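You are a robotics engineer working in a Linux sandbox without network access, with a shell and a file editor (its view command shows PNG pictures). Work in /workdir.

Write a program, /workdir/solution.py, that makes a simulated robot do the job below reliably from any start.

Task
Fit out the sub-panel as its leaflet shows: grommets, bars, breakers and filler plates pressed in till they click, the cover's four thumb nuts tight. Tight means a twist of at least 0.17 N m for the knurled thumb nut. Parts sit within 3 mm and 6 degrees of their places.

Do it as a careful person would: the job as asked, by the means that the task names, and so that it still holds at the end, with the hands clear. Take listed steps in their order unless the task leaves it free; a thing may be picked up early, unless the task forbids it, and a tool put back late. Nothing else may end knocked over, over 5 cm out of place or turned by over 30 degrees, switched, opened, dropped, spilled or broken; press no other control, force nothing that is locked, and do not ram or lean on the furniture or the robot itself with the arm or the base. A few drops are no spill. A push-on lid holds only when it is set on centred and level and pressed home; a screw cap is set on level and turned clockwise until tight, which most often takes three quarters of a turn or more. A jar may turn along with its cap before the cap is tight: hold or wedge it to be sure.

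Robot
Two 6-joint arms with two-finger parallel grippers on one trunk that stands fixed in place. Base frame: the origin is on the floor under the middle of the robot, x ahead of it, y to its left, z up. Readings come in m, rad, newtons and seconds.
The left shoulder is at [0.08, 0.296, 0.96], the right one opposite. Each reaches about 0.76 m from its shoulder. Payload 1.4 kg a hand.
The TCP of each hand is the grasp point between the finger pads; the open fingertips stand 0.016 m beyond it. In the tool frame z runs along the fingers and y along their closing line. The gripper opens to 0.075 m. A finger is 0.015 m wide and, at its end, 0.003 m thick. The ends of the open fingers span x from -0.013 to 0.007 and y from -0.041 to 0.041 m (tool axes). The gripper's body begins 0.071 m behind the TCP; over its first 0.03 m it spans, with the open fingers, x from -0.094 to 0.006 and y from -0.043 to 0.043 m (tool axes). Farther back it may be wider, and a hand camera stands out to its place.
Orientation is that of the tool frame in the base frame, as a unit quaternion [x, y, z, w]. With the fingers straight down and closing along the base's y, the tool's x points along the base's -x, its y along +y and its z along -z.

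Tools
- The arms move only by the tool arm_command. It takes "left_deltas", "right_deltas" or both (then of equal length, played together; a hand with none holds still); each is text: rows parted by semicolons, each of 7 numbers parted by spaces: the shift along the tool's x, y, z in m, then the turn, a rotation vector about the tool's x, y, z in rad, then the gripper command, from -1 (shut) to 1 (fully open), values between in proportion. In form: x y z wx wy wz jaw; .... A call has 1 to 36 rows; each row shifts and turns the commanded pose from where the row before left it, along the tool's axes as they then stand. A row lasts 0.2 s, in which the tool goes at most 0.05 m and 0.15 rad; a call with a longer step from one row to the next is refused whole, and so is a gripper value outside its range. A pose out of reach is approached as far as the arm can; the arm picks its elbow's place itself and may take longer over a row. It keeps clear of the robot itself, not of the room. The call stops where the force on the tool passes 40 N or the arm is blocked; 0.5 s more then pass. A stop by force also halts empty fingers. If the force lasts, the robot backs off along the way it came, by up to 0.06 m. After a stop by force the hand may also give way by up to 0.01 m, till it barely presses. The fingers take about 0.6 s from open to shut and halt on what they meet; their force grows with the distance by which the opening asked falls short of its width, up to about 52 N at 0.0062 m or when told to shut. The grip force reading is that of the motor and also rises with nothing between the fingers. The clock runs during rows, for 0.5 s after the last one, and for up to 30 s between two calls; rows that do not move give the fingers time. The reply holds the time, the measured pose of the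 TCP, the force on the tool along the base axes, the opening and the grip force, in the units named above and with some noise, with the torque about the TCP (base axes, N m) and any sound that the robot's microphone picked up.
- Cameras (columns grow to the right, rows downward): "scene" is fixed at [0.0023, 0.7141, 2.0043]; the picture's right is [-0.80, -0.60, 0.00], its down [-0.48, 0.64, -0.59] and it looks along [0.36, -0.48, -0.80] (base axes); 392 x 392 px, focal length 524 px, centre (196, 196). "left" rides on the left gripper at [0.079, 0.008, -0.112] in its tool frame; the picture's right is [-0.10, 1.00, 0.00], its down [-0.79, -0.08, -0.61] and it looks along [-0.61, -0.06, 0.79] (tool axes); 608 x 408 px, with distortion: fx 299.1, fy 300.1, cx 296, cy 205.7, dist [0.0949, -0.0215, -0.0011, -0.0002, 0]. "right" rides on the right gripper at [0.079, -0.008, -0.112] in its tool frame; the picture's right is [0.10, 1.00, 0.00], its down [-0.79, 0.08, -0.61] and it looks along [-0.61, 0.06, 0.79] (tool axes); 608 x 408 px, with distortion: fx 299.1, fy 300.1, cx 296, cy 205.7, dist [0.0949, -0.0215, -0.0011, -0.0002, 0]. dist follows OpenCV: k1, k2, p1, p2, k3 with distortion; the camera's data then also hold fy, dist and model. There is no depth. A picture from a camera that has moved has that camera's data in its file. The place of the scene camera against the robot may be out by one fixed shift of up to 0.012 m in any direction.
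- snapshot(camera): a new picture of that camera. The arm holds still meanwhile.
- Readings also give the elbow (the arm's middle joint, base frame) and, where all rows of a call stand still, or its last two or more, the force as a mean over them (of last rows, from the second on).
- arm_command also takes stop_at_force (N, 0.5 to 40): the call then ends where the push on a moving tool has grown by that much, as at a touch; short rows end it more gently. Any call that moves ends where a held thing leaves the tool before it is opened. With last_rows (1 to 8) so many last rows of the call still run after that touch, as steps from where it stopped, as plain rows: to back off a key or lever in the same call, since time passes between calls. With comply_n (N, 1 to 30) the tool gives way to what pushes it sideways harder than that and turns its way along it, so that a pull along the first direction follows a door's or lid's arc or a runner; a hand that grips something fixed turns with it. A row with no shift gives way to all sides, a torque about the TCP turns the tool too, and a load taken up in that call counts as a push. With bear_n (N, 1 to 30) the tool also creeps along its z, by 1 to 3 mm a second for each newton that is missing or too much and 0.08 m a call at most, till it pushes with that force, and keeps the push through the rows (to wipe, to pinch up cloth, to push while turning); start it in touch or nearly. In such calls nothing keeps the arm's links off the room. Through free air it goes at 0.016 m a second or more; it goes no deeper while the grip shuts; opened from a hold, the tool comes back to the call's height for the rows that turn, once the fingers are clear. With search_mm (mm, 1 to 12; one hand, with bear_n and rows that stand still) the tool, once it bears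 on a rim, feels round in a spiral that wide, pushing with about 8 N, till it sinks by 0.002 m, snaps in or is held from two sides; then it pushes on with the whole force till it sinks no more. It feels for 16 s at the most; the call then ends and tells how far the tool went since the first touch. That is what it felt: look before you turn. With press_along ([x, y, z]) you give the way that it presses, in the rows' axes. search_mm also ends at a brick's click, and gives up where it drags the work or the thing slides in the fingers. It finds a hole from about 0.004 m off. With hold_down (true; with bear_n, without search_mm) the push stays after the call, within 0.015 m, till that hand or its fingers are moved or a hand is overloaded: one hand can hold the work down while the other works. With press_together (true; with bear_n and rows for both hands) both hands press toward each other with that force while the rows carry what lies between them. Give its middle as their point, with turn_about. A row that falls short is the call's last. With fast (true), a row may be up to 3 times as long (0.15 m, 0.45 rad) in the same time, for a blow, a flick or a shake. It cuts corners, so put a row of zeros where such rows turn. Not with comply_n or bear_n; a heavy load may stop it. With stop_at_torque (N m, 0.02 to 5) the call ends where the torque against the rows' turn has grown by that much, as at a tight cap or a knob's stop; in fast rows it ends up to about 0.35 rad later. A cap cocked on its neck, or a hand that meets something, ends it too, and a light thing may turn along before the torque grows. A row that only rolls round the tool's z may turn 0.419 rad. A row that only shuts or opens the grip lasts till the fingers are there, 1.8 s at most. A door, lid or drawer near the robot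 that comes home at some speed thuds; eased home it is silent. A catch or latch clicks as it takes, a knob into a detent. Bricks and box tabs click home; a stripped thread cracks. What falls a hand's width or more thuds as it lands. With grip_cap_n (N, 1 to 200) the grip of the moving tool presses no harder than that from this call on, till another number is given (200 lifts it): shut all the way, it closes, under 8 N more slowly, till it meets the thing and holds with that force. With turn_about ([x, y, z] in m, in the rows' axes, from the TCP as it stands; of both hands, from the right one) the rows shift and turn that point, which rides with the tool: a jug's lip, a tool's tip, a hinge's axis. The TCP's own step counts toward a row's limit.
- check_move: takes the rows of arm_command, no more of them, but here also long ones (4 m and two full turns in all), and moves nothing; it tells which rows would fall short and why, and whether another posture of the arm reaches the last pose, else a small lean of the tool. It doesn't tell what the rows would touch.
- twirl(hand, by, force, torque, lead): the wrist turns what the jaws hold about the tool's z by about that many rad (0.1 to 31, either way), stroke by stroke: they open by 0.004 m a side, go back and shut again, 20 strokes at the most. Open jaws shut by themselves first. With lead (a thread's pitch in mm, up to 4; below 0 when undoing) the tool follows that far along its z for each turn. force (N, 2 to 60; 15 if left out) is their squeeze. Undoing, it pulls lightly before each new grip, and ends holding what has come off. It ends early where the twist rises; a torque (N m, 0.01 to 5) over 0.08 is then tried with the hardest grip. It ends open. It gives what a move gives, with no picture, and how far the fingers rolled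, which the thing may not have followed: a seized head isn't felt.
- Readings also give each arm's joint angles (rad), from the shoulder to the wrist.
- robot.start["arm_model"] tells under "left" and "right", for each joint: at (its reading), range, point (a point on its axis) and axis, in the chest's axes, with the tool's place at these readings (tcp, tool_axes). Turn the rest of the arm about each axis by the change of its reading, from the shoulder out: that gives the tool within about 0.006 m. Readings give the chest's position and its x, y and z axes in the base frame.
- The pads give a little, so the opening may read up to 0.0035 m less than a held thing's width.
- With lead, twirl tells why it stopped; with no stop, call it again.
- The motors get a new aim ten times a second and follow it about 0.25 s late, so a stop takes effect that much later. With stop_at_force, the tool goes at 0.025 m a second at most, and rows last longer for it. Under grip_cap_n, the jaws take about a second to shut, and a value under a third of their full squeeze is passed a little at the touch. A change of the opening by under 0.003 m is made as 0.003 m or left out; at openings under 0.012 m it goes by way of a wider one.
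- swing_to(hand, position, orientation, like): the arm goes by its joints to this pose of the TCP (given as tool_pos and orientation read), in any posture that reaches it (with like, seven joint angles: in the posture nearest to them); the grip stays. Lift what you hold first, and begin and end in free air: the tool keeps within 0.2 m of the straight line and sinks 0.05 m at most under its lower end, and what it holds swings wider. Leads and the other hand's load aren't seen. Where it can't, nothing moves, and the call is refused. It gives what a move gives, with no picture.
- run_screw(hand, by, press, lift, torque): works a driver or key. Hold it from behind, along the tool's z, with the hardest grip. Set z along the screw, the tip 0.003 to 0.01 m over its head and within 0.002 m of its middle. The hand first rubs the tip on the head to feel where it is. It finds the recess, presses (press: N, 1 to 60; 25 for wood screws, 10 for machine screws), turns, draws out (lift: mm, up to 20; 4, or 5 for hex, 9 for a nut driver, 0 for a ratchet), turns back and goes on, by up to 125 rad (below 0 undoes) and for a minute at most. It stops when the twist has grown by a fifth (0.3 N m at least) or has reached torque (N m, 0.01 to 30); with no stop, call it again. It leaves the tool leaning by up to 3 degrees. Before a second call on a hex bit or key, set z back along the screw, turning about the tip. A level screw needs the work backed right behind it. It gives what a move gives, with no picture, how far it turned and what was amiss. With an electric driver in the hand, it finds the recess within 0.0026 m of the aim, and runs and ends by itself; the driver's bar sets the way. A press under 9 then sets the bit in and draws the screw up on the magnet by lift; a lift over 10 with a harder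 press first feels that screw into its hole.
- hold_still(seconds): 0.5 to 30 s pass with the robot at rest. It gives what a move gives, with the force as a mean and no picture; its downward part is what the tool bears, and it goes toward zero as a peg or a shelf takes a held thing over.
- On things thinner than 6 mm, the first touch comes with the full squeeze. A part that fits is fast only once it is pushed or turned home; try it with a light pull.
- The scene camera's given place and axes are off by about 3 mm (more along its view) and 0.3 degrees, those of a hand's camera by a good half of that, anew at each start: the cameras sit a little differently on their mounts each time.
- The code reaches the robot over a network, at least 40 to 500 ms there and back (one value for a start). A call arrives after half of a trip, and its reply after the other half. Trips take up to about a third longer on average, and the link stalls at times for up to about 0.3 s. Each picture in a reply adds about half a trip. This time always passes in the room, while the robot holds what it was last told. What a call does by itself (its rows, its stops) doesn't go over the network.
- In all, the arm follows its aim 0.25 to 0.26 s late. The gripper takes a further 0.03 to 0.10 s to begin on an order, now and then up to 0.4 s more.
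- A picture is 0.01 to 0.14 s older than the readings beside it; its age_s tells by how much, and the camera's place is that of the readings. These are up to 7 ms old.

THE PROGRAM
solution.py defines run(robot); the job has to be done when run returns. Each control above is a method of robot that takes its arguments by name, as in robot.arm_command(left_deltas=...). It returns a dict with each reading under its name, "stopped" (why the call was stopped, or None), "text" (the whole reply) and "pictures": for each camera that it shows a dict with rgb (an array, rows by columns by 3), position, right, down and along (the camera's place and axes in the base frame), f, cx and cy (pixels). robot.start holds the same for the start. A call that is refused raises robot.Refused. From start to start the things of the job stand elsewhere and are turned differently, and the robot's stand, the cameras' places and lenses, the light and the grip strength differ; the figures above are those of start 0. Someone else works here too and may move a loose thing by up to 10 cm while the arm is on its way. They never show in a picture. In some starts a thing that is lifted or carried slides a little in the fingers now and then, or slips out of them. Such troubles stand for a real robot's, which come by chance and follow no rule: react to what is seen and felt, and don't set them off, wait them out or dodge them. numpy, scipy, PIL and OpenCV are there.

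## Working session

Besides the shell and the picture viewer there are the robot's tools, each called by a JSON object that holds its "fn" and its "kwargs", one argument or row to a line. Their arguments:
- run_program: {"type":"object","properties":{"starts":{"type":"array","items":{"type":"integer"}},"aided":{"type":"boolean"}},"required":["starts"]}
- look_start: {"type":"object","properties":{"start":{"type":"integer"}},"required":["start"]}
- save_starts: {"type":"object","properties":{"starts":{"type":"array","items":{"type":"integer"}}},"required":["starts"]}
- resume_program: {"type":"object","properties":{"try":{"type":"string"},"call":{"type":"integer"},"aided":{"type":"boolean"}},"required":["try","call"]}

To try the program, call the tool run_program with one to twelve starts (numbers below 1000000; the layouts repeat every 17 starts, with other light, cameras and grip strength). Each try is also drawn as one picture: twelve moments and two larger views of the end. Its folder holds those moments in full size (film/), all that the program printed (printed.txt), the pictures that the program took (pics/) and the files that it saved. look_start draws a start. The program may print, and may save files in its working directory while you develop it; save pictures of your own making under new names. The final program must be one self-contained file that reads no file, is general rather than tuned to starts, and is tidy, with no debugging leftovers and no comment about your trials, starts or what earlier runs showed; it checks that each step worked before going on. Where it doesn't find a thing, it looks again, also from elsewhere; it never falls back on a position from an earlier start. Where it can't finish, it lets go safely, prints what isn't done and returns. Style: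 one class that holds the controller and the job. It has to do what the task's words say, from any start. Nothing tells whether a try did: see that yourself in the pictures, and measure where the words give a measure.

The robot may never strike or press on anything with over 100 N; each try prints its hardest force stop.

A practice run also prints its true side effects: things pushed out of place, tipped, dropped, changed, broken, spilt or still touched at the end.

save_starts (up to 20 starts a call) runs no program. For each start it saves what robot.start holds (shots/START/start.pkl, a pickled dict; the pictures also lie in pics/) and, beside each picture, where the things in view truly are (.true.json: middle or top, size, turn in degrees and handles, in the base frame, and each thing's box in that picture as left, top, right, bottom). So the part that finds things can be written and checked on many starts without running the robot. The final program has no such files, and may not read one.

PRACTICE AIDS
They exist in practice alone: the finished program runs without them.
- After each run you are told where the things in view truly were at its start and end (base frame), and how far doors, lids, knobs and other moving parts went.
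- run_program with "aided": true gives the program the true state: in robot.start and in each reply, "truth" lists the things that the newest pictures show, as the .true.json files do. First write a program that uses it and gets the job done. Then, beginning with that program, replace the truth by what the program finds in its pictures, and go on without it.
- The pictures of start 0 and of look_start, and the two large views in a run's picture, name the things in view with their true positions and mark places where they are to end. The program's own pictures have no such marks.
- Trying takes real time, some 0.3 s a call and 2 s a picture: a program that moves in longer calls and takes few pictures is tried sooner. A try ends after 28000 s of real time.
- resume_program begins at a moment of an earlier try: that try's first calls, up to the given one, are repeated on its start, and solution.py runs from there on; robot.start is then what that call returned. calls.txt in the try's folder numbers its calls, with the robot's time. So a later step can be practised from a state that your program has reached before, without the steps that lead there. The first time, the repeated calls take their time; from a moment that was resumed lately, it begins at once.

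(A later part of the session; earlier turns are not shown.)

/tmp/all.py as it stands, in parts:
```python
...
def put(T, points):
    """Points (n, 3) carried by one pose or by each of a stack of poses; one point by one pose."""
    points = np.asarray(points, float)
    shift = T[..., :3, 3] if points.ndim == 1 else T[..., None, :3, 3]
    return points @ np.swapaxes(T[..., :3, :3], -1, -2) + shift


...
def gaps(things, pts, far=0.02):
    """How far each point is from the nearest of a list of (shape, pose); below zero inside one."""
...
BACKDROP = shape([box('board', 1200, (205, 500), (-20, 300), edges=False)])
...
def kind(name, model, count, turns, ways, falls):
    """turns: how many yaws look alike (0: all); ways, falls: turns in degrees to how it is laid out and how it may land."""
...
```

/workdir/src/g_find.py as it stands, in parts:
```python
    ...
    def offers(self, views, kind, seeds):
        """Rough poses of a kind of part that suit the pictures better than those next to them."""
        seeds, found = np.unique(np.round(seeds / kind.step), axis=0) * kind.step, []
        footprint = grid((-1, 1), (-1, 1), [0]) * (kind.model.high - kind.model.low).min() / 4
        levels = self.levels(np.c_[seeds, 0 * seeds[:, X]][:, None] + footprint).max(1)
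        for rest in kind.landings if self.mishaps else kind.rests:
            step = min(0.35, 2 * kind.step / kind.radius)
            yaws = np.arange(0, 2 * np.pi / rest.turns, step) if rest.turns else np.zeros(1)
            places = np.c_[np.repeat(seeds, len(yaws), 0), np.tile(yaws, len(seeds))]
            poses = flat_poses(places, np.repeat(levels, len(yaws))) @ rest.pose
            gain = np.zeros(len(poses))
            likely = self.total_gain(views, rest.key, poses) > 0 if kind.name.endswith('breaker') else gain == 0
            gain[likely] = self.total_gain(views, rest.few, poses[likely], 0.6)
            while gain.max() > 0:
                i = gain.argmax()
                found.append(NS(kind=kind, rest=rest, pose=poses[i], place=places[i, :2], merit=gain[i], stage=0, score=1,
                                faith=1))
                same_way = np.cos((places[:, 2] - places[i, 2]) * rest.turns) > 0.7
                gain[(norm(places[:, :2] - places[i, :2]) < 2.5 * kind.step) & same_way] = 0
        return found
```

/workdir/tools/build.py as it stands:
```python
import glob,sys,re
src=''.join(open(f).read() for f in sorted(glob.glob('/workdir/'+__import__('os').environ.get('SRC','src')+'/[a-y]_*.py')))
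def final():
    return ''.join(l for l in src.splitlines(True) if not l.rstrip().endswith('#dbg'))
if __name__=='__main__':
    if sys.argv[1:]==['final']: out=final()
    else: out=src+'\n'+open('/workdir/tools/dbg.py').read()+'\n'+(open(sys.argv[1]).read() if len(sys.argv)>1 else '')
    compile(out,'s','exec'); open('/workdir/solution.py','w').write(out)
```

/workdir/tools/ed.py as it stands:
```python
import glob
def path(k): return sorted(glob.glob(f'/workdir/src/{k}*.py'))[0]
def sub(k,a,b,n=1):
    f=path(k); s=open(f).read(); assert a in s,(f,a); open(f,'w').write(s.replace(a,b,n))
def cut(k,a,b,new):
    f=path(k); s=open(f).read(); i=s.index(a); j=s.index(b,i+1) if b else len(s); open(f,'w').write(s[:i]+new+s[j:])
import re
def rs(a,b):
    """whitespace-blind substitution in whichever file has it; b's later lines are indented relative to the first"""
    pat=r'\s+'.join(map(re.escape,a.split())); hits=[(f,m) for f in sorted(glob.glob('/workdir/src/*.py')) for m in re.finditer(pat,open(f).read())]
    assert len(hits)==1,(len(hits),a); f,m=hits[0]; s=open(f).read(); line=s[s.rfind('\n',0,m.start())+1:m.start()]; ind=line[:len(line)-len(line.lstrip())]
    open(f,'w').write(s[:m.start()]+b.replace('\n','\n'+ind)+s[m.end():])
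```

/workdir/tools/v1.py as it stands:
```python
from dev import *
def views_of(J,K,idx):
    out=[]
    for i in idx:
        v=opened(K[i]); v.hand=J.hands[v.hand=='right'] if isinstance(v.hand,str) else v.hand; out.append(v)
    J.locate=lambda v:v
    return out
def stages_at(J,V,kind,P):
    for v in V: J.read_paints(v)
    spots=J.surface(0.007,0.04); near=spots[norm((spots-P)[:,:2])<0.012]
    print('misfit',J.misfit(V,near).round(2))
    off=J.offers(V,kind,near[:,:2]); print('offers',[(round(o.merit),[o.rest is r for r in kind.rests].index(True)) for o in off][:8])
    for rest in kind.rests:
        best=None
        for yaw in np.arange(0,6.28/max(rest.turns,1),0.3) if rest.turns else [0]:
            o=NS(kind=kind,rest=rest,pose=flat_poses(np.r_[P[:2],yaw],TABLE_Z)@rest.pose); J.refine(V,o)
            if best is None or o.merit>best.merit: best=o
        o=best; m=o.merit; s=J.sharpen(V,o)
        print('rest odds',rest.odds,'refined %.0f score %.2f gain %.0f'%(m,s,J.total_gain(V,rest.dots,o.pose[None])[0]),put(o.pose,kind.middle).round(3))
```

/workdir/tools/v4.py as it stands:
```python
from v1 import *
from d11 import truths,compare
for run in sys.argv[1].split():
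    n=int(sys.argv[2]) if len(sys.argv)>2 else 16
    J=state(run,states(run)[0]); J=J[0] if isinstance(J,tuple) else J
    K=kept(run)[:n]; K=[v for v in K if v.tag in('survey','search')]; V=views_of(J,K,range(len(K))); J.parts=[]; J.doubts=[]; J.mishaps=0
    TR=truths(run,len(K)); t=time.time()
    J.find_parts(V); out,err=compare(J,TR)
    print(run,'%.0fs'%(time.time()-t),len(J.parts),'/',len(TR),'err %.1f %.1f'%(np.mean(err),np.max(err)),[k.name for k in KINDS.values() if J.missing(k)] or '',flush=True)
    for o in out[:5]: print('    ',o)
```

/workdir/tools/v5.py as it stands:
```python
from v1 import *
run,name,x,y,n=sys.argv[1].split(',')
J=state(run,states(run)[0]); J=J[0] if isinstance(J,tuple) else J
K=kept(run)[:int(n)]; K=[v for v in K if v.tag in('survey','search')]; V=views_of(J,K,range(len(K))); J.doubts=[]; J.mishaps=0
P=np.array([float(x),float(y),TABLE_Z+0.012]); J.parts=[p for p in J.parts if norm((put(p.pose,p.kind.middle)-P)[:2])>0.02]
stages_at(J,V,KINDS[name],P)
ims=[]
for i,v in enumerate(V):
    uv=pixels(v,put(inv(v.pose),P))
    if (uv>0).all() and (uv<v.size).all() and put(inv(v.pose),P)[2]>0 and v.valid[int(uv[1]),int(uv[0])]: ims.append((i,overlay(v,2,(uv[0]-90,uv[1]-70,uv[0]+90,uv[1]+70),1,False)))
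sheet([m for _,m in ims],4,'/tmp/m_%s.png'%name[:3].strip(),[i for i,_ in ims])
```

```bash
cd /workdir/tools; TO=570 ./par v5.py "048_start100,neutral bar,0.306,0.283,16" "048_start100,neutral bar,0.306,0.283,24"; TO=400 ./par v6.py "048_start100,bar,16" "048_start100,bar,24" | cut -c1-130
```

```text
misfit [0.   1.94 0.93 0.43 1.93 0.48 0.49 0.   1.93 0.83 0.  ]
offers [(310, 0)]
rest odds 1 refined 520 score 0.55 gain 101 [0.306 0.281 0.751]
rest odds 1 refined -43 score 0.36 gain -1703 [0.305 0.278 0.748]
rest odds 1 refined -1083 score 0.35 gain -4018 [0.303 0.28  0.748]
misfit [2.29 1.08 2.79 2.4  1.32 2.8  2.32 1.85 1.81 2.89 2.01]
offers [(9022, 0), (1379, 0), (8251, 1), (5319, 2)]
rest odds 1 refined 9722 score 0.51 gain 9024 [0.306 0.282 0.751]
rest odds 1 refined 5258 score 0.34 gain 3513 [0.306 0.283 0.748]
rest odds 1 refined 5119 score 0.36 gain 3049 [0.303 0.281 0.748]
ground bar [0.411 0.488 0.748] 0.60 5645
574 pops
[ 0.66 -0.3 ] 61 merit 16699 best score 0.18
[ 0.66 -0.06] 49 merit 17938 best score 0.26
[ 0.66 -0.42] 31 merit 15105 best score 0.21
[0.6  0.42] 30 merit 6950 best score 0.15
[0.6  0.36] 30 merit 6167 best score 0.18
[0.66 0.06] 29 merit 13486 best score 0.18
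[ 0.6 -0.3] 26 merit 13372 best score 0.21
[ 0.6  -0.12] 24 merit 15987 best score 0.14
[ 0.6  -0.42] 20 merit 15980 best score 0.00
[ 0.66 -0.24] 19 merit 14624 best score 0.24
[ 0.18 -0.48] 18 merit 18492 best score 0.11
[0.6  0.24] 18 merit 6068 best score 0.20
last ('neutral bar', 's', array([ 0.59899348, -0.21444046]), np.float64(9354.271362304688), np.float64(0.2636283647676557))
panel [0.42414096 0.02151421]
ground bar [0.41  0.488 0.748] 0.63 6970
neutral bar [0.306 0.282 0.751] 0.51 3747
500 pops
[ 0.66 -0.06] 62 merit 25231 best score 0.24
[ 0.66 -0.3 ] 56 merit 20792 best score 0.17
[0.6  0.36] 50 merit 16384 best score 0.16
[ 0.66 -0.42] 33 merit 26257 best score 0.22
[ 0.6 -0.3] 30 merit 19263 best score 0.29
[0.66 0.06] 23 merit 23445 best score 0.12
[ 0.66 -0.24] 21 merit 21900 best score 0.23
[ 0.6  -0.42] 19 merit 27113 best score 0.00
[ 0.6  -0.18] 17 merit 21859 best score 0.28
[0.6  0.42] 15 merit 14135 best score 0.20
[ 0.6  -0.12] 14 merit 22142 best score 0.15
[0.6  0.18] 13 merit 16542 best score 0.20
last ('neutral bar', 'r', array([ 0.22225, -0.55475]), np.float64(4044.740478515625), np.float64(-1324.0682373046875))
panel [0.42414096 0.02151421]
```

View /tmp/m_neu.png

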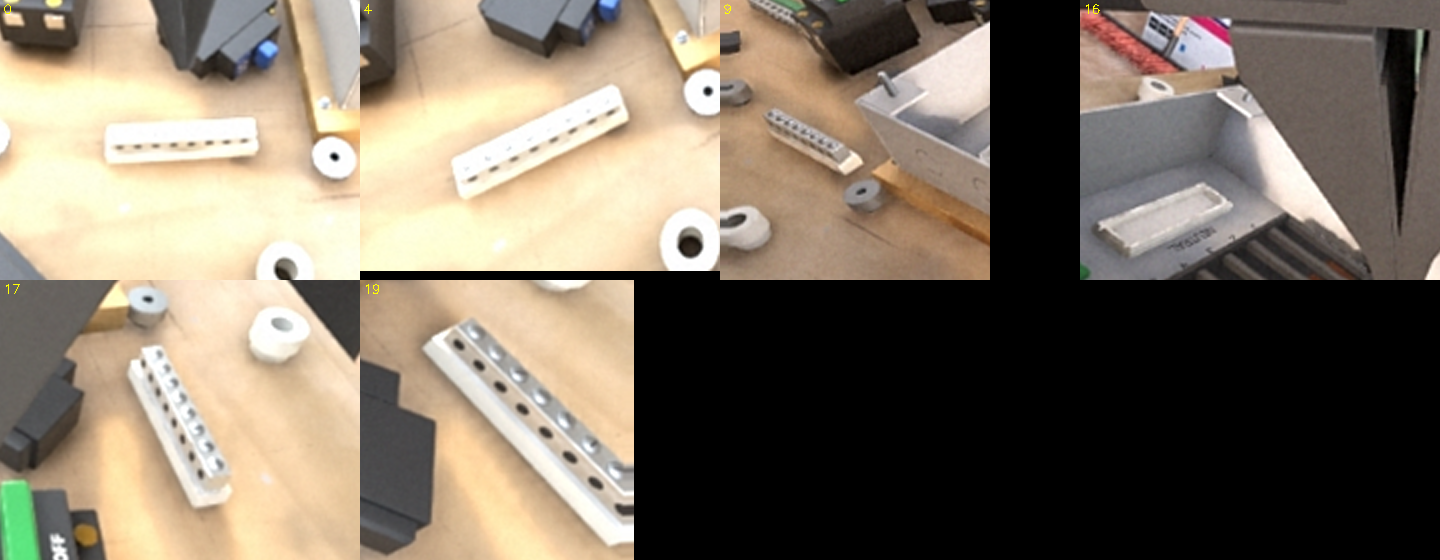

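```bash
cd /workdir; grep -n "^BACKDROP\|^CLUTTER\|^TABLE\|^TRUNK" -A1 src/*.py | cut -c1-200; grep -n "def inside" -B22 -A6 src/h_plan.py
```

```text
src/c_models.py:3:TABLE_Z = 0.74
src/c_models.py-4-PANEL_HEIGHT = 22
--
src/c_models.py:53:TABLE = shape([box('wood', 2000, 2000, (-20, 0), edges=False)])
src/c_models.py:54:TRUNK = shape([box('hand', (-200, 161), 810, (793, 858)), box('hand', (-200, 110), 810, (0, 880)),
src/c_models.py-55-               *(rod('hand', (60, y), 146, (800, 1020), sides=8) for y in (-300, 300))])
src/c_models.py:56:BACKDROP = shape([box('board', 1200, (205, 500), (-20, 300), edges=False)])
src/c_models.py:57:CLUTTER = shape([box('board', 1200, (-250, 205), (-20, 60), edges=False)])
src/c_models.py-58-PANEL_DOTS = speckles(PANEL, 1600)
3-
4-    def obstacles(self, without=None):
5-        return self.scene(without) + self.bounds + [(TRUNK, np.eye(4))]
6-
7-    def ease(self, hand, poses, grips, things, spare=0.01, doubt=0.0015, rise=0.04):
8-        """From 0 to 1 for each pose of a part and each grip: how well the hand gets there from above."""
9-        down = -poses[:, Z, :3] @ grips.tool[:, :3, Z].T
10-        score, (i, k) = np.zeros(down.shape), np.nonzero(down > 0.35)
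11-        tools = poses[i] @ grips.tool[k]
12-        reach = np.min([slack(hand.arm, self.joints(hand, lifted(tools, height))) for height in (0, rise)], 0)
13-        i, k, tools, reach = (a[reach > 0] for a in (i, k, tools, reach))
14-        room = self.arm_room(hand, self.joints(hand, lifted(tools, 0.003)), things,
15-                             np.minimum((grips.width + grips.extra)[k] + spare, FULL_OPENING))
16-        least = -0.0005 if hand.held and len(grips.tool) == 1 else doubt
17-        roomy = np.interp(room - least, (0, 0.001 + 2 * doubt, 0.008), (0, 0.85, 1))
18-        score[i, k] = np.sqrt((reach / 0.35).clip(0, 1)) * (0.6 + 0.4 * down[i, k]) * roomy
19-        return score
20-
21-    def varied(self, scores):
22-        """The more has gone wrong, the more a choice is left to chance."""
23-        return scores * self.random.uniform(0.7 ** self.mishaps, 1, np.shape(scores))
24-
25:    def inside(self, spots):
26-        """How far spots lie within the table's edges."""
27-        return -(spots[..., :2] @ self.area[:, :2].T + self.area[:, 2]).max(-1)
28-
29-    def safety(self, poses):
30-        """A place to lay a part is the better, the farther it is from the table's edges."""
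31-        return np.interp(self.inside(poses[:, None, :3, 3]), (0, 0.09), (0.7, 1))
```

```bash
cd /workdir/tools; cat > /tmp/e.py <<'EOF'
from ed import *
rs("""found.append(NS(kind=kind, rest=rest, pose=poses[i], place=places[i, :2], merit=gain[i], stage=0, score=1,
                faith=1))""","""room = gaps([(BACKDROP, self.panel)], put(poses[i], kind.middle[None]), 0.05)[0]
found.append(NS(kind=kind, rest=rest, pose=poses[i], place=places[i, :2], merit=gain[i], stage=0, score=1,
                faith=np.interp(room, (0.005, 0.04), (0.03, 1))))""")
EOF
PYTHONPATH=. python3 /tmp/e.py; TO=570 ./par v4.py "048_start111 048_start100 048_start102 048_start103 047_start100 047_start101 047_start102 047_start103 044_start49 044_start50 044_start64" "048_start107 048_start108 048_start109 048_start110 047_start99 047_start104 047_start105 047_start106 044_start74 044_start76 044_start82"
```

```text
048_start111 15s 19 / 18 err 1.0 2.4 
048_start100 50s 19 / 17 err 1.1 1.9 
     MISS neutral bar [0.305, 0.282, 0.751] t0 -> none
     EXTRA neutral bar [ 0.594 -0.094  0.751] 0.43 2528
048_start102 21s 19 / 16 err 1.2 3.1 
048_start103 23s 19 / 18 err 0.8 2.0 
047_start100 36s 19 / 17 err 0.8 2.0 
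047_start101 20s 19 / 19 err 1.0 2.1 
047_start102 20s 19 / 16 err 1.1 2.1 
047_start103 19s 19 / 18 err 0.9 2.0 
044_start49 22s 19 / 17 err 1.0 1.7 
044_start50 18s 19 / 19 err 0.9 1.8 
044_start64 25s 19 / 17 err 1.0 2.0 
048_start107 17s 19 / 19 err 1.0 2.0 
048_start108 22s 19 / 19 err 0.7 1.0 
048_start109 30s 19 / 16 err 1.0 2.2 
048_start110 22s 19 / 19 err 0.7 1.6 
047_start99 35s 19 / 18 err 0.8 1.7 
047_start104 28s 19 / 16 err 0.8 1.5 
047_start105 19s 19 / 18 err 1.0 2.6 
047_start106 20s 19 / 16 err 0.7 1.3 
044_start74 32s 19 / 18 err 0.7 1.8 
044_start76 14s 19 / 17 err 0.7 1.3 
044_start82 25s 19 / 18 err 1.1 3.0 
```

```bash
cd /workdir/tools; TO=575 ./par d11.py "RUNS[::2]" "RUNS[1::2]" | cut -c1-150; cd ../runs;  echo == 103; grep -v "travel\|settle\| view \|CHECKPOINT\| local \| down \|reply" 048_start103/log.txt | awk '/RESULT 7/,/SETBACK/' | cut -c1-140 | grep -v "   held"
```

```text
17 29s 19 / 17 err 1.1 2.6 0.57/162471 0.57/7852 0.56/7740 0.73/1634 
19 24s 19 / 19 err 0.7 1.7 0.53/195688 0.58/10872 0.59/4569 0.65/1010 
21 15s 19 / 19 err 0.5 0.9 0.61/235192 0.56/3175 0.69/6415 0.73/734 
23 27s 19 / 18 err 0.6 1.4 0.66/377690 0.57/6737 0.60/6792 0.69/2129 
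25 20s 19 / 18 err 0.8 1.8 0.63/277083 0.59/15948 0.65/8003 0.64/1216 
27 20s 19 / 16 err 0.8 1.9 0.60/191865 0.53/9749 0.68/5332 0.65/1802 
29 26s 19 / 19 err 0.7 1.5 0.51/114106 0.59/9782 0.64/4152 0.70/1280 
31 30s 19 / 19 err 0.5 1.0 0.61/116942 0.64/17411 0.64/7574 0.71/2455 
33 18s 19 / 19 err 0.9 2.2 0.65/340526 0.59/6284 0.60/5671 0.58/1004 
36 23s 19 / 16 err 0.7 1.3 0.58/211835 0.64/9142 0.68/10470 0.72/1629 
34 19s 19 / 18 err 1.0 2.0 0.62/226222 0.52/7286 0.65/4953 0.74/2571 
40 24s 19 / 17 err 0.6 1.7 0.54/177460 0.52/4638 0.61/5494 0.60/1681 
43 32s 18 / 18 err 0.6 1.3 0.59/245310 0.64/15094 0.59/6453 0.62/896 ['grommet']
     MISS grommet [0.657, 0.049, 0.75] t0 -> none
47 25s 19 / 16 err 0.7 1.3 0.62/262345 0.52/18770 0.67/10069 0.77/1895 
18 19s 19 / 16 err 0.9 2.2 0.60/138544 0.61/13421 0.69/8062 0.70/1396 
20 19s 19 / 19 err 0.9 1.9 0.58/135993 0.61/14297 0.61/7597 0.68/1691 
22 22s 19 / 19 err 0.7 1.5 0.59/354818 0.53/10101 0.60/6945 0.59/1187 
24 32s 17 / 19 err 0.9 1.6 0.65/250567 0.62/4697 0.44/2385 0.74/1328 ['20 A breaker']
     MISS 20 A breaker [0.634, 0.135, 0.752] t90 -> none
     MISS 20 A breaker [0.668, 0.048, 0.777] t0 -> none
     MISS filler plate [0.53, 0.381, 0.749] t0 -> filler plate d=6 t0 dy6 sc 0.44
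26 18s 19 / 17 err 0.6 1.7 0.61/168594 0.60/10528 0.65/7848 0.68/2049 
28 24s 19 / 17 err 1.0 1.6 0.64/273915 0.56/3055 0.59/5687 0.64/1967 
30 24s 19 / 17 err 1.0 1.9 0.54/120211 0.58/18539 0.59/6997 0.68/1686 
32 20s 19 / 16 err 0.7 2.3 0.54/174816 0.59/2885 0.64/5838 0.70/151 
35 20s 19 / 19 err 0.8 2.1 0.61/195788 0.63/21198 0.63/9624 0.73/1803 
39 17s 19 / 19 err 0.8 1.5 0.64/256188 0.61/10649 0.64/4512 0.62/429 
37 22s 19 / 16 err 0.8 1.6 0.58/168481 0.58/7211 0.57/5922 0.70/1262 
42 17s 19 / 17 err 0.7 1.5 0.61/162756 0.63/7891 0.68/11149 0.68/1048 
45 19s 19 / 17 err 0.6 1.2 0.56/147445 0.57/5083 0.54/6877 0.67/1731 
48 27s 19 / 18 err 0.7 1.3 0.67/322300 0.59/15515 0.62/8584 0.72/1928 
== 103
[514 1002] RESULT 7 20 A breaker slot 5 True tries 1 cpu 7
[514 1002] pick 20 A breaker left depth 2 value 0.06 then hand over ease 0.54 [0.71  0.129 0.754]
[514 1002] ASIDE 15 A breaker left value 1.01 extra 0 [0.54  0.225 0.752]
[516 1013]    recheck 15 A breaker 0.62 210/858 [-0.4 -1.5 -0.8] [ 1.  0. -5.]
[516 1013]    recheck 15 A breaker 0.71 181/858 [ 0.7 -1.5  0.1] [ -0.  -0. -16.]
[516 1013]    identify 15 A breaker [   0. -146. -256. -336.]
[525 1024]    closed 63.4 of 64.7 58.0
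[534 1039]    recheck 15 A breaker 0.58 209/858 [-0.3 -0.6 -1.5] [ 0. -0. -6.]
[534 1039] pick 20 A breaker left depth 1 value 0.04 then hand over ease 0.71 [0.71  0.129 0.754]
[536 1042]    recheck 20 A breaker 0.56 161/858 [ 0.5  1.2 -0.7] [ 0.  0. 11.]
[536 1042]    recheck 15 A breaker 0.17 69/858 [7.5 4.4 0.4] [-0.  0. 29.]
[536 1042] FORGET 15 A breaker [0.682 0.204 0.752]
[536 1042] SEARCH 2 [0.71003684 0.12935384 0.75396374] ['15 A breaker']
[540 1050] hunted 15 A breaker [0.673 0.264 0.752] [ 1.   -0.01 -0.02] 0.65 96
[540 1050]    identify 15 A breaker [   0. -156. -432. -541.]
[540 1050] pick 20 A breaker left depth 2 value 0.04 then hand over ease 0.41 [0.711 0.131 0.753]
[542 1064]    recheck 20 A breaker 0.60 199/858 [ 1.9 -1.1 -0.4] [-0. -1. -8.]
[542 1064]    identify 20 A breaker [   0.  -50. -313. -423.]
[548 1073]    closed 48.3 of 50.0 59.2
[550 1076] hand over left depth 1 value 0.12
[554 1088]    offered 0.42 58 [-0.7  0.2 -1.8  1.9 -0.4 -2.8]
[560 1095]    closed 18.0 of 18.0 59.2
[564 1105] seat right depth 0 value 0.73
[566 1112]    ends [20, 26]
[566 1112] SETBACK slot 6 the breaker is held end for end
```

```bash
cd /workdir/tools; cat > /tmp/e.py <<'EOF'
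from ed import *
rs("if best.score < 0.42:","if best.score < 0.52 - 0.1 * best.faith:")
EOF
PYTHONPATH=. python3 /tmp/e.py; TO=570 ./par v4.py "048_start111 048_start100 048_start102 048_start103 047_start100 047_start101 047_start102 047_start103 044_start49 044_start50 044_start64" "048_start107 048_start108 048_start109 048_start110 047_start99 047_start104 047_start105 047_start106 044_start74 044_start76 044_start82" | grep -v " 19 / .*[0-9] $"
```

```text
048_start100 81s 18 / 17 err 1.1 1.9 ['neutral bar']
     MISS neutral bar [0.305, 0.282, 0.751] t0 -> none
```

```bash
cd /workdir/tools; TO=575 ./par d11.py "RUNS[::2]" "RUNS[1::2]" | cut -c1-150 | grep -v "^.. ..s 19 / .*[0-9] $"; cd ../runs;  echo == 107; grep -v "travel\|settle\| view \|CHECKPOINT\| local \| down \|reply" 048_start107/log.txt | awk '/RESULT 4/,/RESULT 5/' | cut -c1-140 | grep -v "   held\|identify"
```

```text
43 32s 18 / 18 err 0.6 1.3 0.59/245310 0.64/15094 0.59/6453 0.62/896 ['grommet']
     MISS grommet [0.657, 0.049, 0.75] t0 -> none
24 36s 17 / 19 err 0.9 1.6 0.65/250567 0.62/4697 0.44/2385 0.74/1328 ['20 A breaker']
     MISS 20 A breaker [0.634, 0.135, 0.752] t90 -> none
     MISS 20 A breaker [0.668, 0.048, 0.777] t0 -> none
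     MISS filler plate [0.53, 0.381, 0.749] t0 -> filler plate d=6 t0 dy6 sc 0.44
== 107
[243 524] RESULT 4 ground bar the green seat True tries 1 cpu 5
[243 524] pick 30 A breaker left depth 1 value 0.35 then hand over ease 0.90 [0.505 0.261 0.765]
[246 536]    recheck 30 A breaker 0.65 277/1368 [ 0.8 -2.  -0.7] [-1.  0.  0.]
[246 536]    recheck 20 A breaker 0.66 136/858 [ 0.1 -0.2 -0.2] [  0.   1. -14.]
[246 536]    recheck filler plate 0.73 59/526 [-0.5  0.  -0.1] [  0.   0. -19.]
[251 545]    closed 48.6 of 50.0 53.2
[253 547] hand over left depth 1 value 0.39
[257 560]    offered 0.74 188 [ 0.2  2.6 -1.7 -8.4  0.  -0.8]
[268 575] SETBACK slots 1 and 2 the other hand missed the part
[268 575] hand over left depth 1 value 0.33
[273 592]    offered 0.83 203 [-0.6  3.  -1.3 -1.8  2.7 -1.2]
[277 598]    closed 44.5 of 44.2 53.1
[281 606] seat right depth 0 value 0.92
[282 612] SETBACK slots 1 and 2 stopped in row 26 (right hand): the held thing left the tool; the commanded pose is now the measured one
[283 613]    regain [ 2.  4. -7.  3.  3.  4.] None
[284 614]    regain [ -2.   2. -17.   9.   0.  -5.] None
[284 614] FORGET 30 A breaker [ 0.531 -0.031  0.842]
[284 614] SEARCH 3 [array([ 0.53075406, -0.03138939,  0.84217196])] ['30 A breaker']
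[291 636] hunted 30 A breaker [ 0.505 -0.032  0.816] [-0.01  0.    1.  ] 0.54 199
[297 667] hunted 30 A breaker [ 0.505 -0.031  0.817] [0. 0. 1.] 0.34 -13
[297 667] SETBACK slots 1 and 2 no 30 A breaker within reach
[297 667] SEARCH 3 [array([ 0.53075406, -0.03138939,  0.84217196])] ['30 A breaker']
[303 707] hunted 30 A breaker [ 0.506 -0.032  0.816] [0. 0. 1.] 0.62 267
[303 707] SEARCH 12 None ['30 A breaker', '20 A breaker', '15 A breaker']
[332 815] hunted 30 A breaker [0.513 0.089 0.738] [-1.   -0.01 -0.01] 0.42 38
[340 859] hunted 30 A breaker [0.512 0.089 0.74 ] [-1.   -0.02 -0.  ] 0.37 14
[340 859] found 15 A breaker [0.423 0.152 0.752] 0.74 79423
[340 859] found 20 A breaker [0.561 0.163 0.752] 0.61 58825
[340 859] found 15 A breaker [0.513 0.089 0.752] 0.53 49350
[340 859] found 15 A breaker [0.658 0.311 0.752] 0.66 32280
[340 859] found 20 A breaker [0.379 0.341 0.752] 0.56 19514
[340 859] found 20 A breaker [0.651 0.225 0.752] 0.73 23783
[340 859] found 30 A breaker [ 0.507 -0.031  0.814] 0.61 3440
[340 859] pick 30 A breaker right depth 0 value 0.54 then seat ease 0.87 [ 0.507 -0.031  0.814]
[343 898]    recheck 30 A breaker 0.44 311/1368 [ 1.1 -0.6  0.5] [ -0.  -0. -12.]
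[349 908]    closed 44.5 of 44.2 53.2
[351 910] seat right depth 0 value 0.87
[354 915]    ends [35, 29]
[361 923]    ends [46, 27]
[379 954]    wiggled [0.6 1.4 0.8]
[379 954]    nudged [0. 0.] [ 1.4 -0.6] [ 0.81  0.04 -0.59] 0.8
[380 959]    thrust 14 [0.4 0.3 0.9] [ 0.2 -0.  -0. ] False
[381 964]    thrust 20 [0.7 0.3 1.5] [ 0.1 -0.2 -0.1] False
[382 969]    thrust 25 [ 0.1 -0.4 -0.3] [-0.2 -0.1 -0.1] True
[384 972] RESULT 5 30 A breaker slots 1 and 2 True tries 4 cpu 118
```

```bash
cd /workdir; sed -i 's/[ \t]*$//' src/*.py; python3 tools/build.py final; python3 tools/lint.py; awk 'length>124' solution.py | head; grep -n "log(\|#dbg\|checkpoint\|keep(" solution.py | head; wc -l solution.py; cp solution.py solution_final_049.py; rm -rf src_bak_049; cp -r src src_bak_049; sed -n '/def sift/,/def likely_poses/p;/def look_again/,/def prepare/p' solution.py
```

```text
unused def __init__
attrs never read []
undefined []
186:TINT = np.log(np.array(list(PAINTS.values()), float) + 20)
299:    return NS(log=np.log(cv2.GaussianBlur(rgb.clip(0, 255), (0, 0), 0.8) + 20), f=f, centre=centre, size=np.array([w, h]),
439:    trust = np.where(view.log[::COARSE, ::COARSE].max(-1, keepdims=True) > np.log(268), np.float32((1, 0.2, 0.01)), 1)
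440:    suits = np.stack([-2.5 * np.log1p((trust * ((features - mean) / spread) ** 2).sum(-1) / 4) - 0.3 * np.log(spread.prod())
2570 solution.py
    def sift(self, views, offers, patience):
        """Check the best offer ever more closely till it is taken or dropped; duds cast doubt on the unproven near them."""
        while offers and patience:
            patience -= 1
            best = offers.pop(np.argmax([offer.merit * offer.faith for offer in offers]))
            if best.stage == 0:
                self.refine(views, best)
            elif best.stage == 1:
                best.score = self.sharpen(views, best)
                gain = max(self.total_gain(views, best.rest.dots, best.pose[None])[0], 1000 * (best.score - 0.75))
                best.merit = gain * min(1, best.rest.odds * best.score / 0.78) ** 2
            else:
                self.add_part(views, best)
                offers = [offer for offer in offers if self.missing(offer.kind) and not overlap(offer, best)]
                continue
            best.stage += 1
            twin = any(o.kind is best.kind and o.stage >= best.stage
                       and norm(twist(inv(o.pose) @ best.pose) * (1, 1, 1, 0.03, 0.03, 0.03)) < 0.003 for o in offers)
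            if best.score < 0.52 - 0.1 * best.faith:
                for offer in offers:
                    offer.faith *= 1 - 0.12 * np.exp(-(norm(offer.place - best.place) / 0.07) ** 2) * (offer.stage < 2)
            elif (best.merit > 0 or best.stage == 1) and not twin and not self.taken(best):
                offers.append(best)

    def likely_poses(self, views, kind, spots):
    def look_again(self, kind, widely):
        """Look for what was lost. If no part of a kind can be had time and again, doubt what is known of the loose ones."""
        if self.losses():
            self.search(3, [lost.spot for lost in self.losses()])
            widely &= self.missing(kind) > 0 or self.mishaps > 2
        if not widely:
            return
        family = next(family for family in FAMILIES if kind in family)
        doubted = [part for part in self.loose() if self.mishaps > (1 if part.kind in family else 3)]
        self.parts = [part for part in self.parts if not any(part is other for other in doubted)]
        try:
            self.search(8 if self.mishaps == 1 else 12)
        finally:
            for part in doubted:
                if part.kind is not kind and self.missing(part.kind) and not self.taken(part):
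                    self.parts.append(part)

    def start_afresh(self, hand):
        """Lay the held part down. If it would not go into its seat, its pose may have been misjudged: find it anew."""
        part = hand.held
        self.put_down(hand)
        if self.failures:
            self.forget(part)
            self.look_again(part.kind, False)

    def step(self, task):
        """One try at a step of the leaflet; True if it is done."""
        nut = next((part for part in self.parts if part.fitted
                    and norm((part.pose - self.panel @ task.seat)[:3, 3]) < 0.005), None)
        if task.kind.name == 'thumb nut' and nut:
            return self.wind(nut)
        if task.kind.name == 'neutral bar':
            self.gather()
        hand, seat = self.bring(task)
        if {'thumb nut': self.start_nut, 'cover': self.lay_cover}.get(task.kind.name, self.push_home)(hand, seat):
            return task.kind.name != 'thumb nut' or self.step(task)
        self.failures.append(self.panel @ seat @ hand.grip.tool)
        return False

    def do(self, task):
        """Try a step of the leaflet in ever more different ways; True if it is done."""
        trouble, self.failures = None, []
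        for self.mishaps in range(7):
            try:
                if self.mishaps:
                    self.recover()
                    self.look_again(task.kind, isinstance(trouble, NoWay))
                if self.holder() and self.mishaps in (2, 5):
                    self.start_afresh(self.holder())
                trouble = None
                if self.step(task):
                    return True
            except self.troubles as setback:
                trouble = setback
        return False

    def prepare(self):
```

{"fn": "run_program", "kwargs": {
  "starts": [208,209,210,211,212,213,214,215]
}}

```text
start 208: the program ran to its end; ended at 3235 s after 1596 calls; force stops 0; side effects: none; picture: runs/049_start208/film.png
truly, at the start (base frame, m): panel cover middle [0.492, -0.383, 0.751], turned -172.0 degrees; cable grommet middle [0.465, 0.358, 0.75], turned 116.0 degrees; cable grommet middle [0.376, -0.19, 0.75], turned -99.0 degrees; cable grommet middle [0.316, 0.029, 0.75], turned -155.0 degrees; neutral bar middle [0.432, 0.191, 0.748], turned 52.0 degrees; ground bar middle [0.321, 0.428, 0.748], turned 50.0 degrees; twenty amp breaker middle [0.606, 0.18, 0.777], turned -105.0 degrees; fifteen amp breaker middle [0.634, 0.282, 0.752], turned -112.0 degrees; fifteen amp breaker middle [0.59, 0.449, 0.752], turned -93.0 degrees; twenty amp breaker middle [0.605, 0.374, 0.777], turned -101.0 degrees; fifteen amp breaker middle [0.531, 0.197, 0.752], turned -83.0 degrees; twenty amp breaker middle [0.49, 0.26, 0.777], turned -90.0 degrees; thirty amp breaker middle [0.478, 0.467, 0.766], turned -86.0 degrees; knurled thumb nut middle [0.37, -0.14, 0.747], turned 74.0 degrees; knurled thumb nut middle [0.33, -0.046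, 0.747], turned -106.0 degrees; knurled thumb nut middle [0.316, -0.138, 0.747], turned 151.0 degrees
truly, at the end (base frame, m): panel cover middle [0.521, -0.029, 0.835], turned -90.0 degrees; twenty amp breaker middle [0.538, 0.036, 0.81], turned -90.0 degrees; fifteen amp breaker middle [0.538, -0.069, 0.81], turned -90.0 degrees; fifteen amp breaker middle [0.538, -0.095, 0.81], turned -90.0 degrees; twenty amp breaker middle [0.538, -0.043, 0.81], turned -90.0 degrees; fifteen amp breaker middle [0.538, 0.01, 0.81], turned -90.0 degrees; twenty amp breaker middle [0.538, -0.017, 0.81], turned -90.0 degrees; thirty amp breaker middle [0.538, 0.075, 0.81], turned -90.0 degrees; knurled thumb nut middle [0.607, -0.177, 0.833], turned 33.0 degrees; knurled thumb nut middle [0.433, 0.117, 0.833], turned 105.0 degrees; knurled thumb nut middle [0.433, -0.177, 0.833], turned -5.0 degrees; knurled thumb nut middle [0.607, 0.117, 0.833], turned -178.0 degrees; filler plate middle [0.539, -0.12, 0.828], turned 91.0 degrees; filler plate middle [0.539, -0.147, 0.828], turned -90.0 degrees
The panel is fitted out.

start 209: the program ran to its end; ended at 3360 s after 1545 calls; force stops 0; side effects: none; picture: runs/049_start209/film.png
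truly, at the start (base frame, m): panel cover middle [0.477, -0.501, 0.751], turned -178.0 degrees; cable grommet middle [0.386, -0.194, 0.75], turned 140.0 degrees; cable grommet middle [0.296, 0.294, 0.75], turned 104.0 degrees; cable grommet middle [0.335, -0.263, 0.75], turned 128.0 degrees; neutral bar middle [0.348, 0.212, 0.748], turned 171.0 degrees; ground bar middle [0.588, 0.311, 0.748], turned -99.0 degrees; twenty amp breaker middle [0.65, 0.232, 0.752], turned 61.0 degrees; fifteen amp breaker middle [0.657, 0.317, 0.752], turned 136.0 degrees; fifteen amp breaker middle [0.424, 0.158, 0.752], turned -116.0 degrees; twenty amp breaker middle [0.378, 0.344, 0.752], turned 119.0 degrees; fifteen amp breaker middle [0.513, 0.095, 0.752], turned 89.0 degrees; twenty amp breaker middle [0.561, 0.17, 0.752], turned -135.0 degrees; thirty amp breaker middle [0.504, 0.268, 0.766], turned 66.0 degrees; knurled thumb nut middle [0.349, -0.089, 0.747], turned -118.0 degrees; knurled thumb nut middle [0.307, -0.019, 0.747], turned 178.0 degrees; knurled thumb nut middle [0.471, -0.322, 0.747], turned -103.0 degrees
truly, at the end (base frame, m): panel cover middle [0.519, -0.129, 0.835], turned -90.0 degrees; twenty amp breaker middle [0.538, -0.143, 0.81], turned -90.0 degrees; fifteen amp breaker middle [0.538, -0.195, 0.81], turned -89.0 degrees; fifteen amp breaker middle [0.538, -0.09, 0.81], turned -90.0 degrees; twenty amp breaker middle [0.538, -0.064, 0.81], turned -90.0 degrees; fifteen amp breaker middle [0.538, -0.169, 0.81], turned -90.0 degrees; twenty amp breaker middle [0.538, -0.117, 0.81], turned -89.0 degrees; thirty amp breaker middle [0.538, -0.025, 0.81], turned -90.0 degrees; knurled thumb nut middle [0.433, 0.017, 0.833], turned -64.0 degrees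; knurled thumb nut middle [0.607, -0.277, 0.833], turned 111.0 degrees; knurled thumb nut middle [0.607, 0.017, 0.833], turned 166.0 degrees; knurled thumb nut middle [0.433, -0.277, 0.833], turned 149.0 degrees; filler plate middle [0.537, -0.221, 0.828], turned -90.0 degrees; filler plate middle [0.537, -0.247, 0.828], turned -90.0 degrees
The panel is fitted out.

start 210: the program ran to its end; ended at 3080 s after 1467 calls; force stops 0; side effects: none; picture: runs/049_start210/film.png
truly, at the start (base frame, m): panel cover middle [0.368, -0.357, 0.751], turned 13.0 degrees; cable grommet middle [0.32, 0.493, 0.75], turned 137.0 degrees; cable grommet middle [0.289, -0.171, 0.75], turned 81.0 degrees; cable grommet middle [0.204, 0.077, 0.75], turned -67.0 degrees; neutral bar middle [0.323, 0.344, 0.748], turned 103.0 degrees; ground bar middle [0.422, 0.469, 0.748], turned 134.0 degrees; twenty amp breaker middle [0.507, 0.194, 0.777], turned -121.0 degrees; fifteen amp breaker middle [0.482, 0.257, 0.777], turned -95.0 degrees; fifteen amp breaker middle [0.528, 0.34, 0.752], turned -112.0 degrees; twenty amp breaker middle [0.529, 0.443, 0.752], turned -160.0 degrees; fifteen amp breaker middle [0.242, 0.015, 0.752], turned 56.0 degrees; twenty amp breaker middle [0.285, 0.192, 0.752], turned 32.0 degrees; thirty amp breaker middle [0.408, 0.349, 0.766], turned 82.0 degrees; knurled thumb nut middle [0.287, -0.036, 0.747], turned 99.0 degrees; knurled thumb nut middle [0.256, 0.1, 0.747], turned 64.0 degrees; filler plate middle [0.236, 0.312, 0.749], turned 29.0 degrees
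truly, at the end (base frame, m): panel cover middle [0.419, -0.029, 0.835], turned -90.0 degrees; twenty amp breaker middle [0.438, 0.036, 0.81], turned -90.0 degrees; fifteen amp breaker middle [0.438, 0.009, 0.81], turned -90.0 degrees; fifteen amp breaker middle [0.438, -0.069, 0.81], turned -90.0 degrees; twenty amp breaker middle [0.438, -0.017, 0.81], turned -90.0 degrees; fifteen amp breaker middle [0.438, -0.095, 0.809], turned -90.0 degrees; twenty amp breaker middle [0.438, -0.043, 0.81], turned -90.0 degrees; thirty amp breaker middle [0.438, 0.075, 0.81], turned -90.0 degrees; knurled thumb nut middle [0.507, 0.117, 0.833], turned -5.0 degrees; knurled thumb nut middle [0.507, -0.177, 0.833], turned 63.0 degrees; knurled thumb nut middle [0.333, -0.177, 0.833], turned -161.0 degrees; knurled thumb nut middle [0.333, 0.117, 0.833], turned 75.0 degrees; filler plate middle [0.437, -0.147, 0.828], turned 90.0 degrees; filler plate middle [0.437, -0.12, 0.828], turned 90.0 degrees
truly, parts that move: return carton back top flap turns from 90 (shut) to 0 (open) degrees: 0 at the start, 0 to 0 on the way, 0 at the end
The panel is fitted out.

start 211: the program ran to its end; ended at 3380 s after 1575 calls; force stops 0; side effects: none; picture: runs/049_start211/film.png
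truly, at the start (base frame, m): panel cover middle [0.474, -0.455, 0.751], turned 128.0 degrees; cable grommet middle [0.342, 0.259, 0.75], turned -112.0 degrees; cable grommet middle [0.345, -0.056, 0.75], turned -122.0 degrees; cable grommet middle [0.321, 0.039, 0.75], turned 33.0 degrees; neutral bar middle [0.384, 0.175, 0.751], turned -77.0 degrees; ground bar middle [0.427, 0.254, 0.748], turned 180.0 degrees; twenty amp breaker middle [0.634, 0.135, 0.752], turned 103.0 degrees; fifteen amp breaker middle [0.63, 0.214, 0.752], turned 108.0 degrees; fifteen amp breaker middle [0.401, 0.404, 0.752], turned 107.0 degrees; twenty amp breaker middle [0.668, 0.048, 0.777], turned 168.0 degrees; fifteen amp breaker middle [0.47, 0.141, 0.777], turned -100.0 degrees; twenty amp breaker middle [0.524, 0.221, 0.752], turned 1.0 degrees; thirty amp breaker middle [0.613, 0.383, 0.766], turned 177.0 degrees; knurled thumb nut middle [0.379, 0.083, 0.747], turned -164.0 degrees; knurled thumb nut middle [0.383, 0.002, 0.747], turned -105.0 degrees; knurled thumb nut middle [0.352, -0.143, 0.747], turned 125.0 degrees
truly, at the end (base frame, m): panel cover middle [0.519, -0.079, 0.835], turned -90.0 degrees; twenty amp breaker middle [0.538, -0.067, 0.81], turned -90.0 degrees; fifteen amp breaker middle [0.538, -0.146, 0.81], turned -89.0 degrees; fifteen amp breaker middle [0.538, -0.119, 0.81], turned -90.0 degrees; twenty amp breaker middle [0.538, -0.093, 0.81], turned -91.0 degrees; thirty amp breaker middle [0.538, 0.025, 0.81], turned -90.0 degrees; knurled thumb nut middle [0.433, -0.227, 0.833], turned -57.0 degrees; knurled thumb nut middle [0.607, 0.067, 0.833], turned 174.0 degrees; knurled thumb nut middle [0.607, -0.227, 0.833], turned 97.0 degrees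; filler plate middle [0.537, -0.171, 0.828], turned 90.0 degrees; filler plate middle [0.537, -0.197, 0.828], turned 90.0 degrees
The panel is fitted out.

start 212: the program ran to its end; ended at 4074 s after 1689 calls; force stops 0; side effects: sp filler0 on the floor; picture: runs/049_start212/film.png
truly, at the start (base frame, m): panel cover middle [0.425, -0.414, 0.751], turned 172.0 degrees; cable grommet middle [0.394, 0.187, 0.75], turned -28.0 degrees; cable grommet middle [0.273, 0.123, 0.75], turned -82.0 degrees; cable grommet middle [0.353, -0.231, 0.75], turned 169.0 degrees; neutral bar middle [0.339, 0.216, 0.751], turned -76.0 degrees; ground bar middle [0.598, 0.467, 0.748], turned 138.0 degrees; twenty amp breaker middle [0.454, 0.376, 0.752], turned 87.0 degrees; fifteen amp breaker middle [0.601, 0.233, 0.752], turned -102.0 degrees; fifteen amp breaker middle [0.575, 0.352, 0.752], turned 169.0 degrees; twenty amp breaker middle [0.416, 0.456, 0.777], turned 63.0 degrees; fifteen amp breaker middle [0.477, 0.178, 0.777], turned -84.0 degrees; twenty amp breaker middle [0.313, 0.433, 0.752], turned -12.0 degrees; thirty amp breaker middle [0.454, 0.274, 0.766], turned -38.0 degrees; knurled thumb nut middle [0.293, 0.062, 0.747], turned -58.0 degrees; knurled thumb nut middle [0.321, -0.096, 0.747], turned -54.0 degrees; knurled thumb nut middle [0.291, -0.025, 0.747], turned 90.0 degrees
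truly, at the end (base frame, m): panel cover middle [0.469, -0.029, 0.835], turned -90.0 degrees; cable grommet middle [0.551, -0.105, 0.764], turned -157.0 degrees; twenty amp breaker middle [0.488, -0.017, 0.81], turned -90.0 degrees; fifteen amp breaker middle [0.488, -0.095, 0.81], turned -90.0 degrees; twenty amp breaker middle [0.488, 0.036, 0.81], turned -90.0 degrees; fifteen amp breaker middle [0.488, 0.009, 0.81], turned -90.0 degrees; twenty amp breaker middle [0.488, -0.043, 0.81], turned -90.0 degrees; thirty amp breaker middle [0.488, 0.075, 0.81], turned -90.0 degrees; knurled thumb nut middle [0.557, -0.177, 0.833], turned -145.0 degrees; knurled thumb nut middle [0.383, -0.177, 0.833], turned 74.0 degrees; knurled thumb nut middle [0.557, 0.117, 0.833], turned -169.0 degrees; filler plate middle [0.025, 0.406, 0.009], turned -110.0 degrees; filler plate middle [0.487, -0.121, 0.828], turned -90.0 degrees
Not done: filler plate (slot 10)

start 213: the program ran to its end; ended at 3630 s after 1577 calls; force stops 0; side effects: none; picture: runs/049_start213/film.png
truly, at the start (base frame, m): panel cover middle [0.501, -0.384, 0.751], turned 179.0 degrees; cable grommet middle [0.429, 0.198, 0.75], turned 14.0 degrees; cable grommet middle [0.536, 0.26, 0.75], turned -88.0 degrees; neutral bar middle [0.353, 0.172, 0.748], turned -96.0 degrees; ground bar middle [0.445, 0.465, 0.748], turned -89.0 degrees; twenty amp breaker middle [0.654, 0.197, 0.752], turned -111.0 degrees; fifteen amp breaker middle [0.648, 0.308, 0.752], turned -165.0 degrees; fifteen amp breaker middle [0.601, 0.459, 0.752], turned -46.0 degrees; twenty amp breaker middle [0.353, 0.467, 0.752], turned -110.0 degrees; fifteen amp breaker middle [0.512, 0.206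, 0.777], turned -75.0 degrees; twenty amp breaker middle [0.519, 0.404, 0.777], turned 2.0 degrees; thirty amp breaker middle [0.436, 0.342, 0.766], turned -14.0 degrees; knurled thumb nut middle [0.407, 0.257, 0.747], turned -94.0 degrees; knurled thumb nut middle [0.377, 0.016, 0.747], turned 103.0 degrees; knurled thumb nut middle [0.302, -0.196, 0.747], turned 156.0 degrees; knurled thumb nut middle [0.347, 0.084, 0.747], turned -129.0 degrees
truly, at the end (base frame, m): panel cover middle [0.52, -0.029, 0.835], turned -90.0 degrees; twenty amp breaker middle [0.538, -0.043, 0.81], turned -90.0 degrees; fifteen amp breaker middle [0.538, -0.069, 0.81], turned -90.0 degrees; fifteen amp breaker middle [0.538, -0.095, 0.81], turned -90.0 degrees; twenty amp breaker middle [0.538, -0.017, 0.81], turned -90.0 degrees; fifteen amp breaker middle [0.538, 0.01, 0.81], turned -89.0 degrees; twenty amp breaker middle [0.538, 0.036, 0.81], turned -90.0 degrees; thirty amp breaker middle [0.538, 0.075, 0.81], turned -90.0 degrees; knurled thumb nut middle [0.607, 0.117, 0.833], turned -105.0 degrees; knurled thumb nut middle [0.607, -0.177, 0.833], turned 74.0 degrees; knurled thumb nut middle [0.433, -0.177, 0.833], turned 69.0 degrees; knurled thumb nut middle [0.433, 0.117, 0.833], turned 44.0 degrees; filler plate middle [0.539, -0.12, 0.828], turned -90.0 degrees; filler plate middle [0.539, -0.147, 0.828], turned 90.0 degrees
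truly, parts that move: return carton back top flap turns from 90 (shut) to 0 (open) degrees: 0 at the start, 0 to 0 on the way, 0 at the end
The panel is fitted out.

start 214: the program ran to its end; ended at 3073 s after 1434 calls; force stops 0; side effects: none; picture: runs/049_start214/film.png
truly, at the start (base frame, m): panel cover middle [0.44, -0.435, 0.751], turned -10.0 degrees; cable grommet middle [0.327, -0.215, 0.75], turned 85.0 degrees; cable grommet middle [0.33, 0.137, 0.75], turned 3.0 degrees; cable grommet middle [0.393, -0.228, 0.75], turned 175.0 degrees; neutral bar middle [0.315, 0.467, 0.748], turned -55.0 degrees; ground bar middle [0.355, 0.354, 0.751], turned -90.0 degrees; twenty amp breaker middle [0.287, 0.356, 0.752], turned 90.0 degrees; fifteen amp breaker middle [0.435, 0.485, 0.752], turned -67.0 degrees; fifteen amp breaker middle [0.387, 0.189, 0.777], turned -170.0 degrees; twenty amp breaker middle [0.602, 0.391, 0.752], turned -152.0 degrees; fifteen amp breaker middle [0.478, 0.192, 0.752], turned 163.0 degrees; twenty amp breaker middle [0.394, 0.271, 0.752], turned 104.0 degrees; thirty amp breaker middle [0.41, 0.383, 0.766], turned 171.0 degrees; knurled thumb nut middle [0.29, 0.251, 0.747], turned -70.0 degrees; knurled thumb nut middle [0.293, -0.01, 0.747], turned 86.0 degrees; knurled thumb nut middle [0.32, 0.072, 0.747], turned 165.0 degrees
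truly, at the end (base frame, m): panel cover middle [0.469, -0.029, 0.835], turned -90.0 degrees; twenty amp breaker middle [0.488, -0.017, 0.81], turned -89.0 degrees; fifteen amp breaker middle [0.488, -0.069, 0.81], turned -90.0 degrees; fifteen amp breaker middle [0.488, 0.009, 0.81], turned -91.0 degrees; twenty amp breaker middle [0.488, -0.043, 0.81], turned -90.0 degrees; fifteen amp breaker middle [0.488, -0.095, 0.81], turned -90.0 degrees; twenty amp breaker middle [0.488, 0.035, 0.81], turned -90.0 degrees; thirty amp breaker middle [0.488, 0.075, 0.81], turned -90.0 degrees; knurled thumb nut middle [0.383, 0.117, 0.833], turned -166.0 degrees; knurled thumb nut middle [0.383, -0.177, 0.833], turned -98.0 degrees; knurled thumb nut middle [0.557, 0.117, 0.833], turned 5.0 degrees; knurled thumb nut middle [0.557, -0.177, 0.833], turned -116.0 degrees; filler plate middle [0.488, -0.147, 0.828], turned 90.0 degrees; filler plate middle [0.488, -0.12, 0.828], turned -90.0 degrees
The panel is fitted out.

start 215: the program ran to its end; ended at 2753 s after 1340 calls; force stops 0; side effects: none; picture: runs/049_start215/film.png
truly, at the start (base frame, m): panel cover middle [0.417, -0.332, 0.751], turned 2.0 degrees; cable grommet middle [0.464, 0.303, 0.75], turned 60.0 degrees; cable grommet middle [0.331, -0.03, 0.75], turned 125.0 degrees; cable grommet middle [0.3, 0.039, 0.75], turned -32.0 degrees; neutral bar middle [0.563, 0.516, 0.748], turned -7.0 degrees; ground bar middle [0.31, 0.345, 0.748], turned 138.0 degrees; twenty amp breaker middle [0.579, 0.233, 0.777], turned -95.0 degrees; fifteen amp breaker middle [0.583, 0.297, 0.777], turned -107.0 degrees; fifteen amp breaker middle [0.621, 0.402, 0.777], turned 177.0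 degrees; twenty amp breaker middle [0.552, 0.426, 0.777], turned -90.0 degrees; fifteen amp breaker middle [0.447, 0.24, 0.752], turned 18.0 degrees; twenty amp breaker middle [0.458, 0.375, 0.752], turned -76.0 degrees; thirty amp breaker middle [0.391, 0.509, 0.766], turned -37.0 degrees; knurled thumb nut middle [0.369, -0.172, 0.747], turned 69.0 degrees; knurled thumb nut middle [0.318, 0.089, 0.747], turned -163.0 degrees; knurled thumb nut middle [0.355, 0.223, 0.747], turned -150.0 degrees
truly, at the end (base frame, m): panel cover middle [0.469, 0.021, 0.835], turned -90.0 degrees; twenty amp breaker middle [0.488, 0.086, 0.81], turned -90.0 degrees; thirty amp breaker middle [0.488, 0.125, 0.81], turned -90.0 degrees; knurled thumb nut middle [0.557, -0.127, 0.833], turned 160.0 degrees; knurled thumb nut middle [0.557, 0.167, 0.833], turned -16.0 degrees; knurled thumb nut middle [0.383, -0.127, 0.833], turned -24.0 degrees; knurled thumb nut middle [0.383, 0.167, 0.833], turned 41.0 degrees; filler plate middle [0.487, -0.097, 0.828], turned 90.0 degrees
The panel is fitted out.
```

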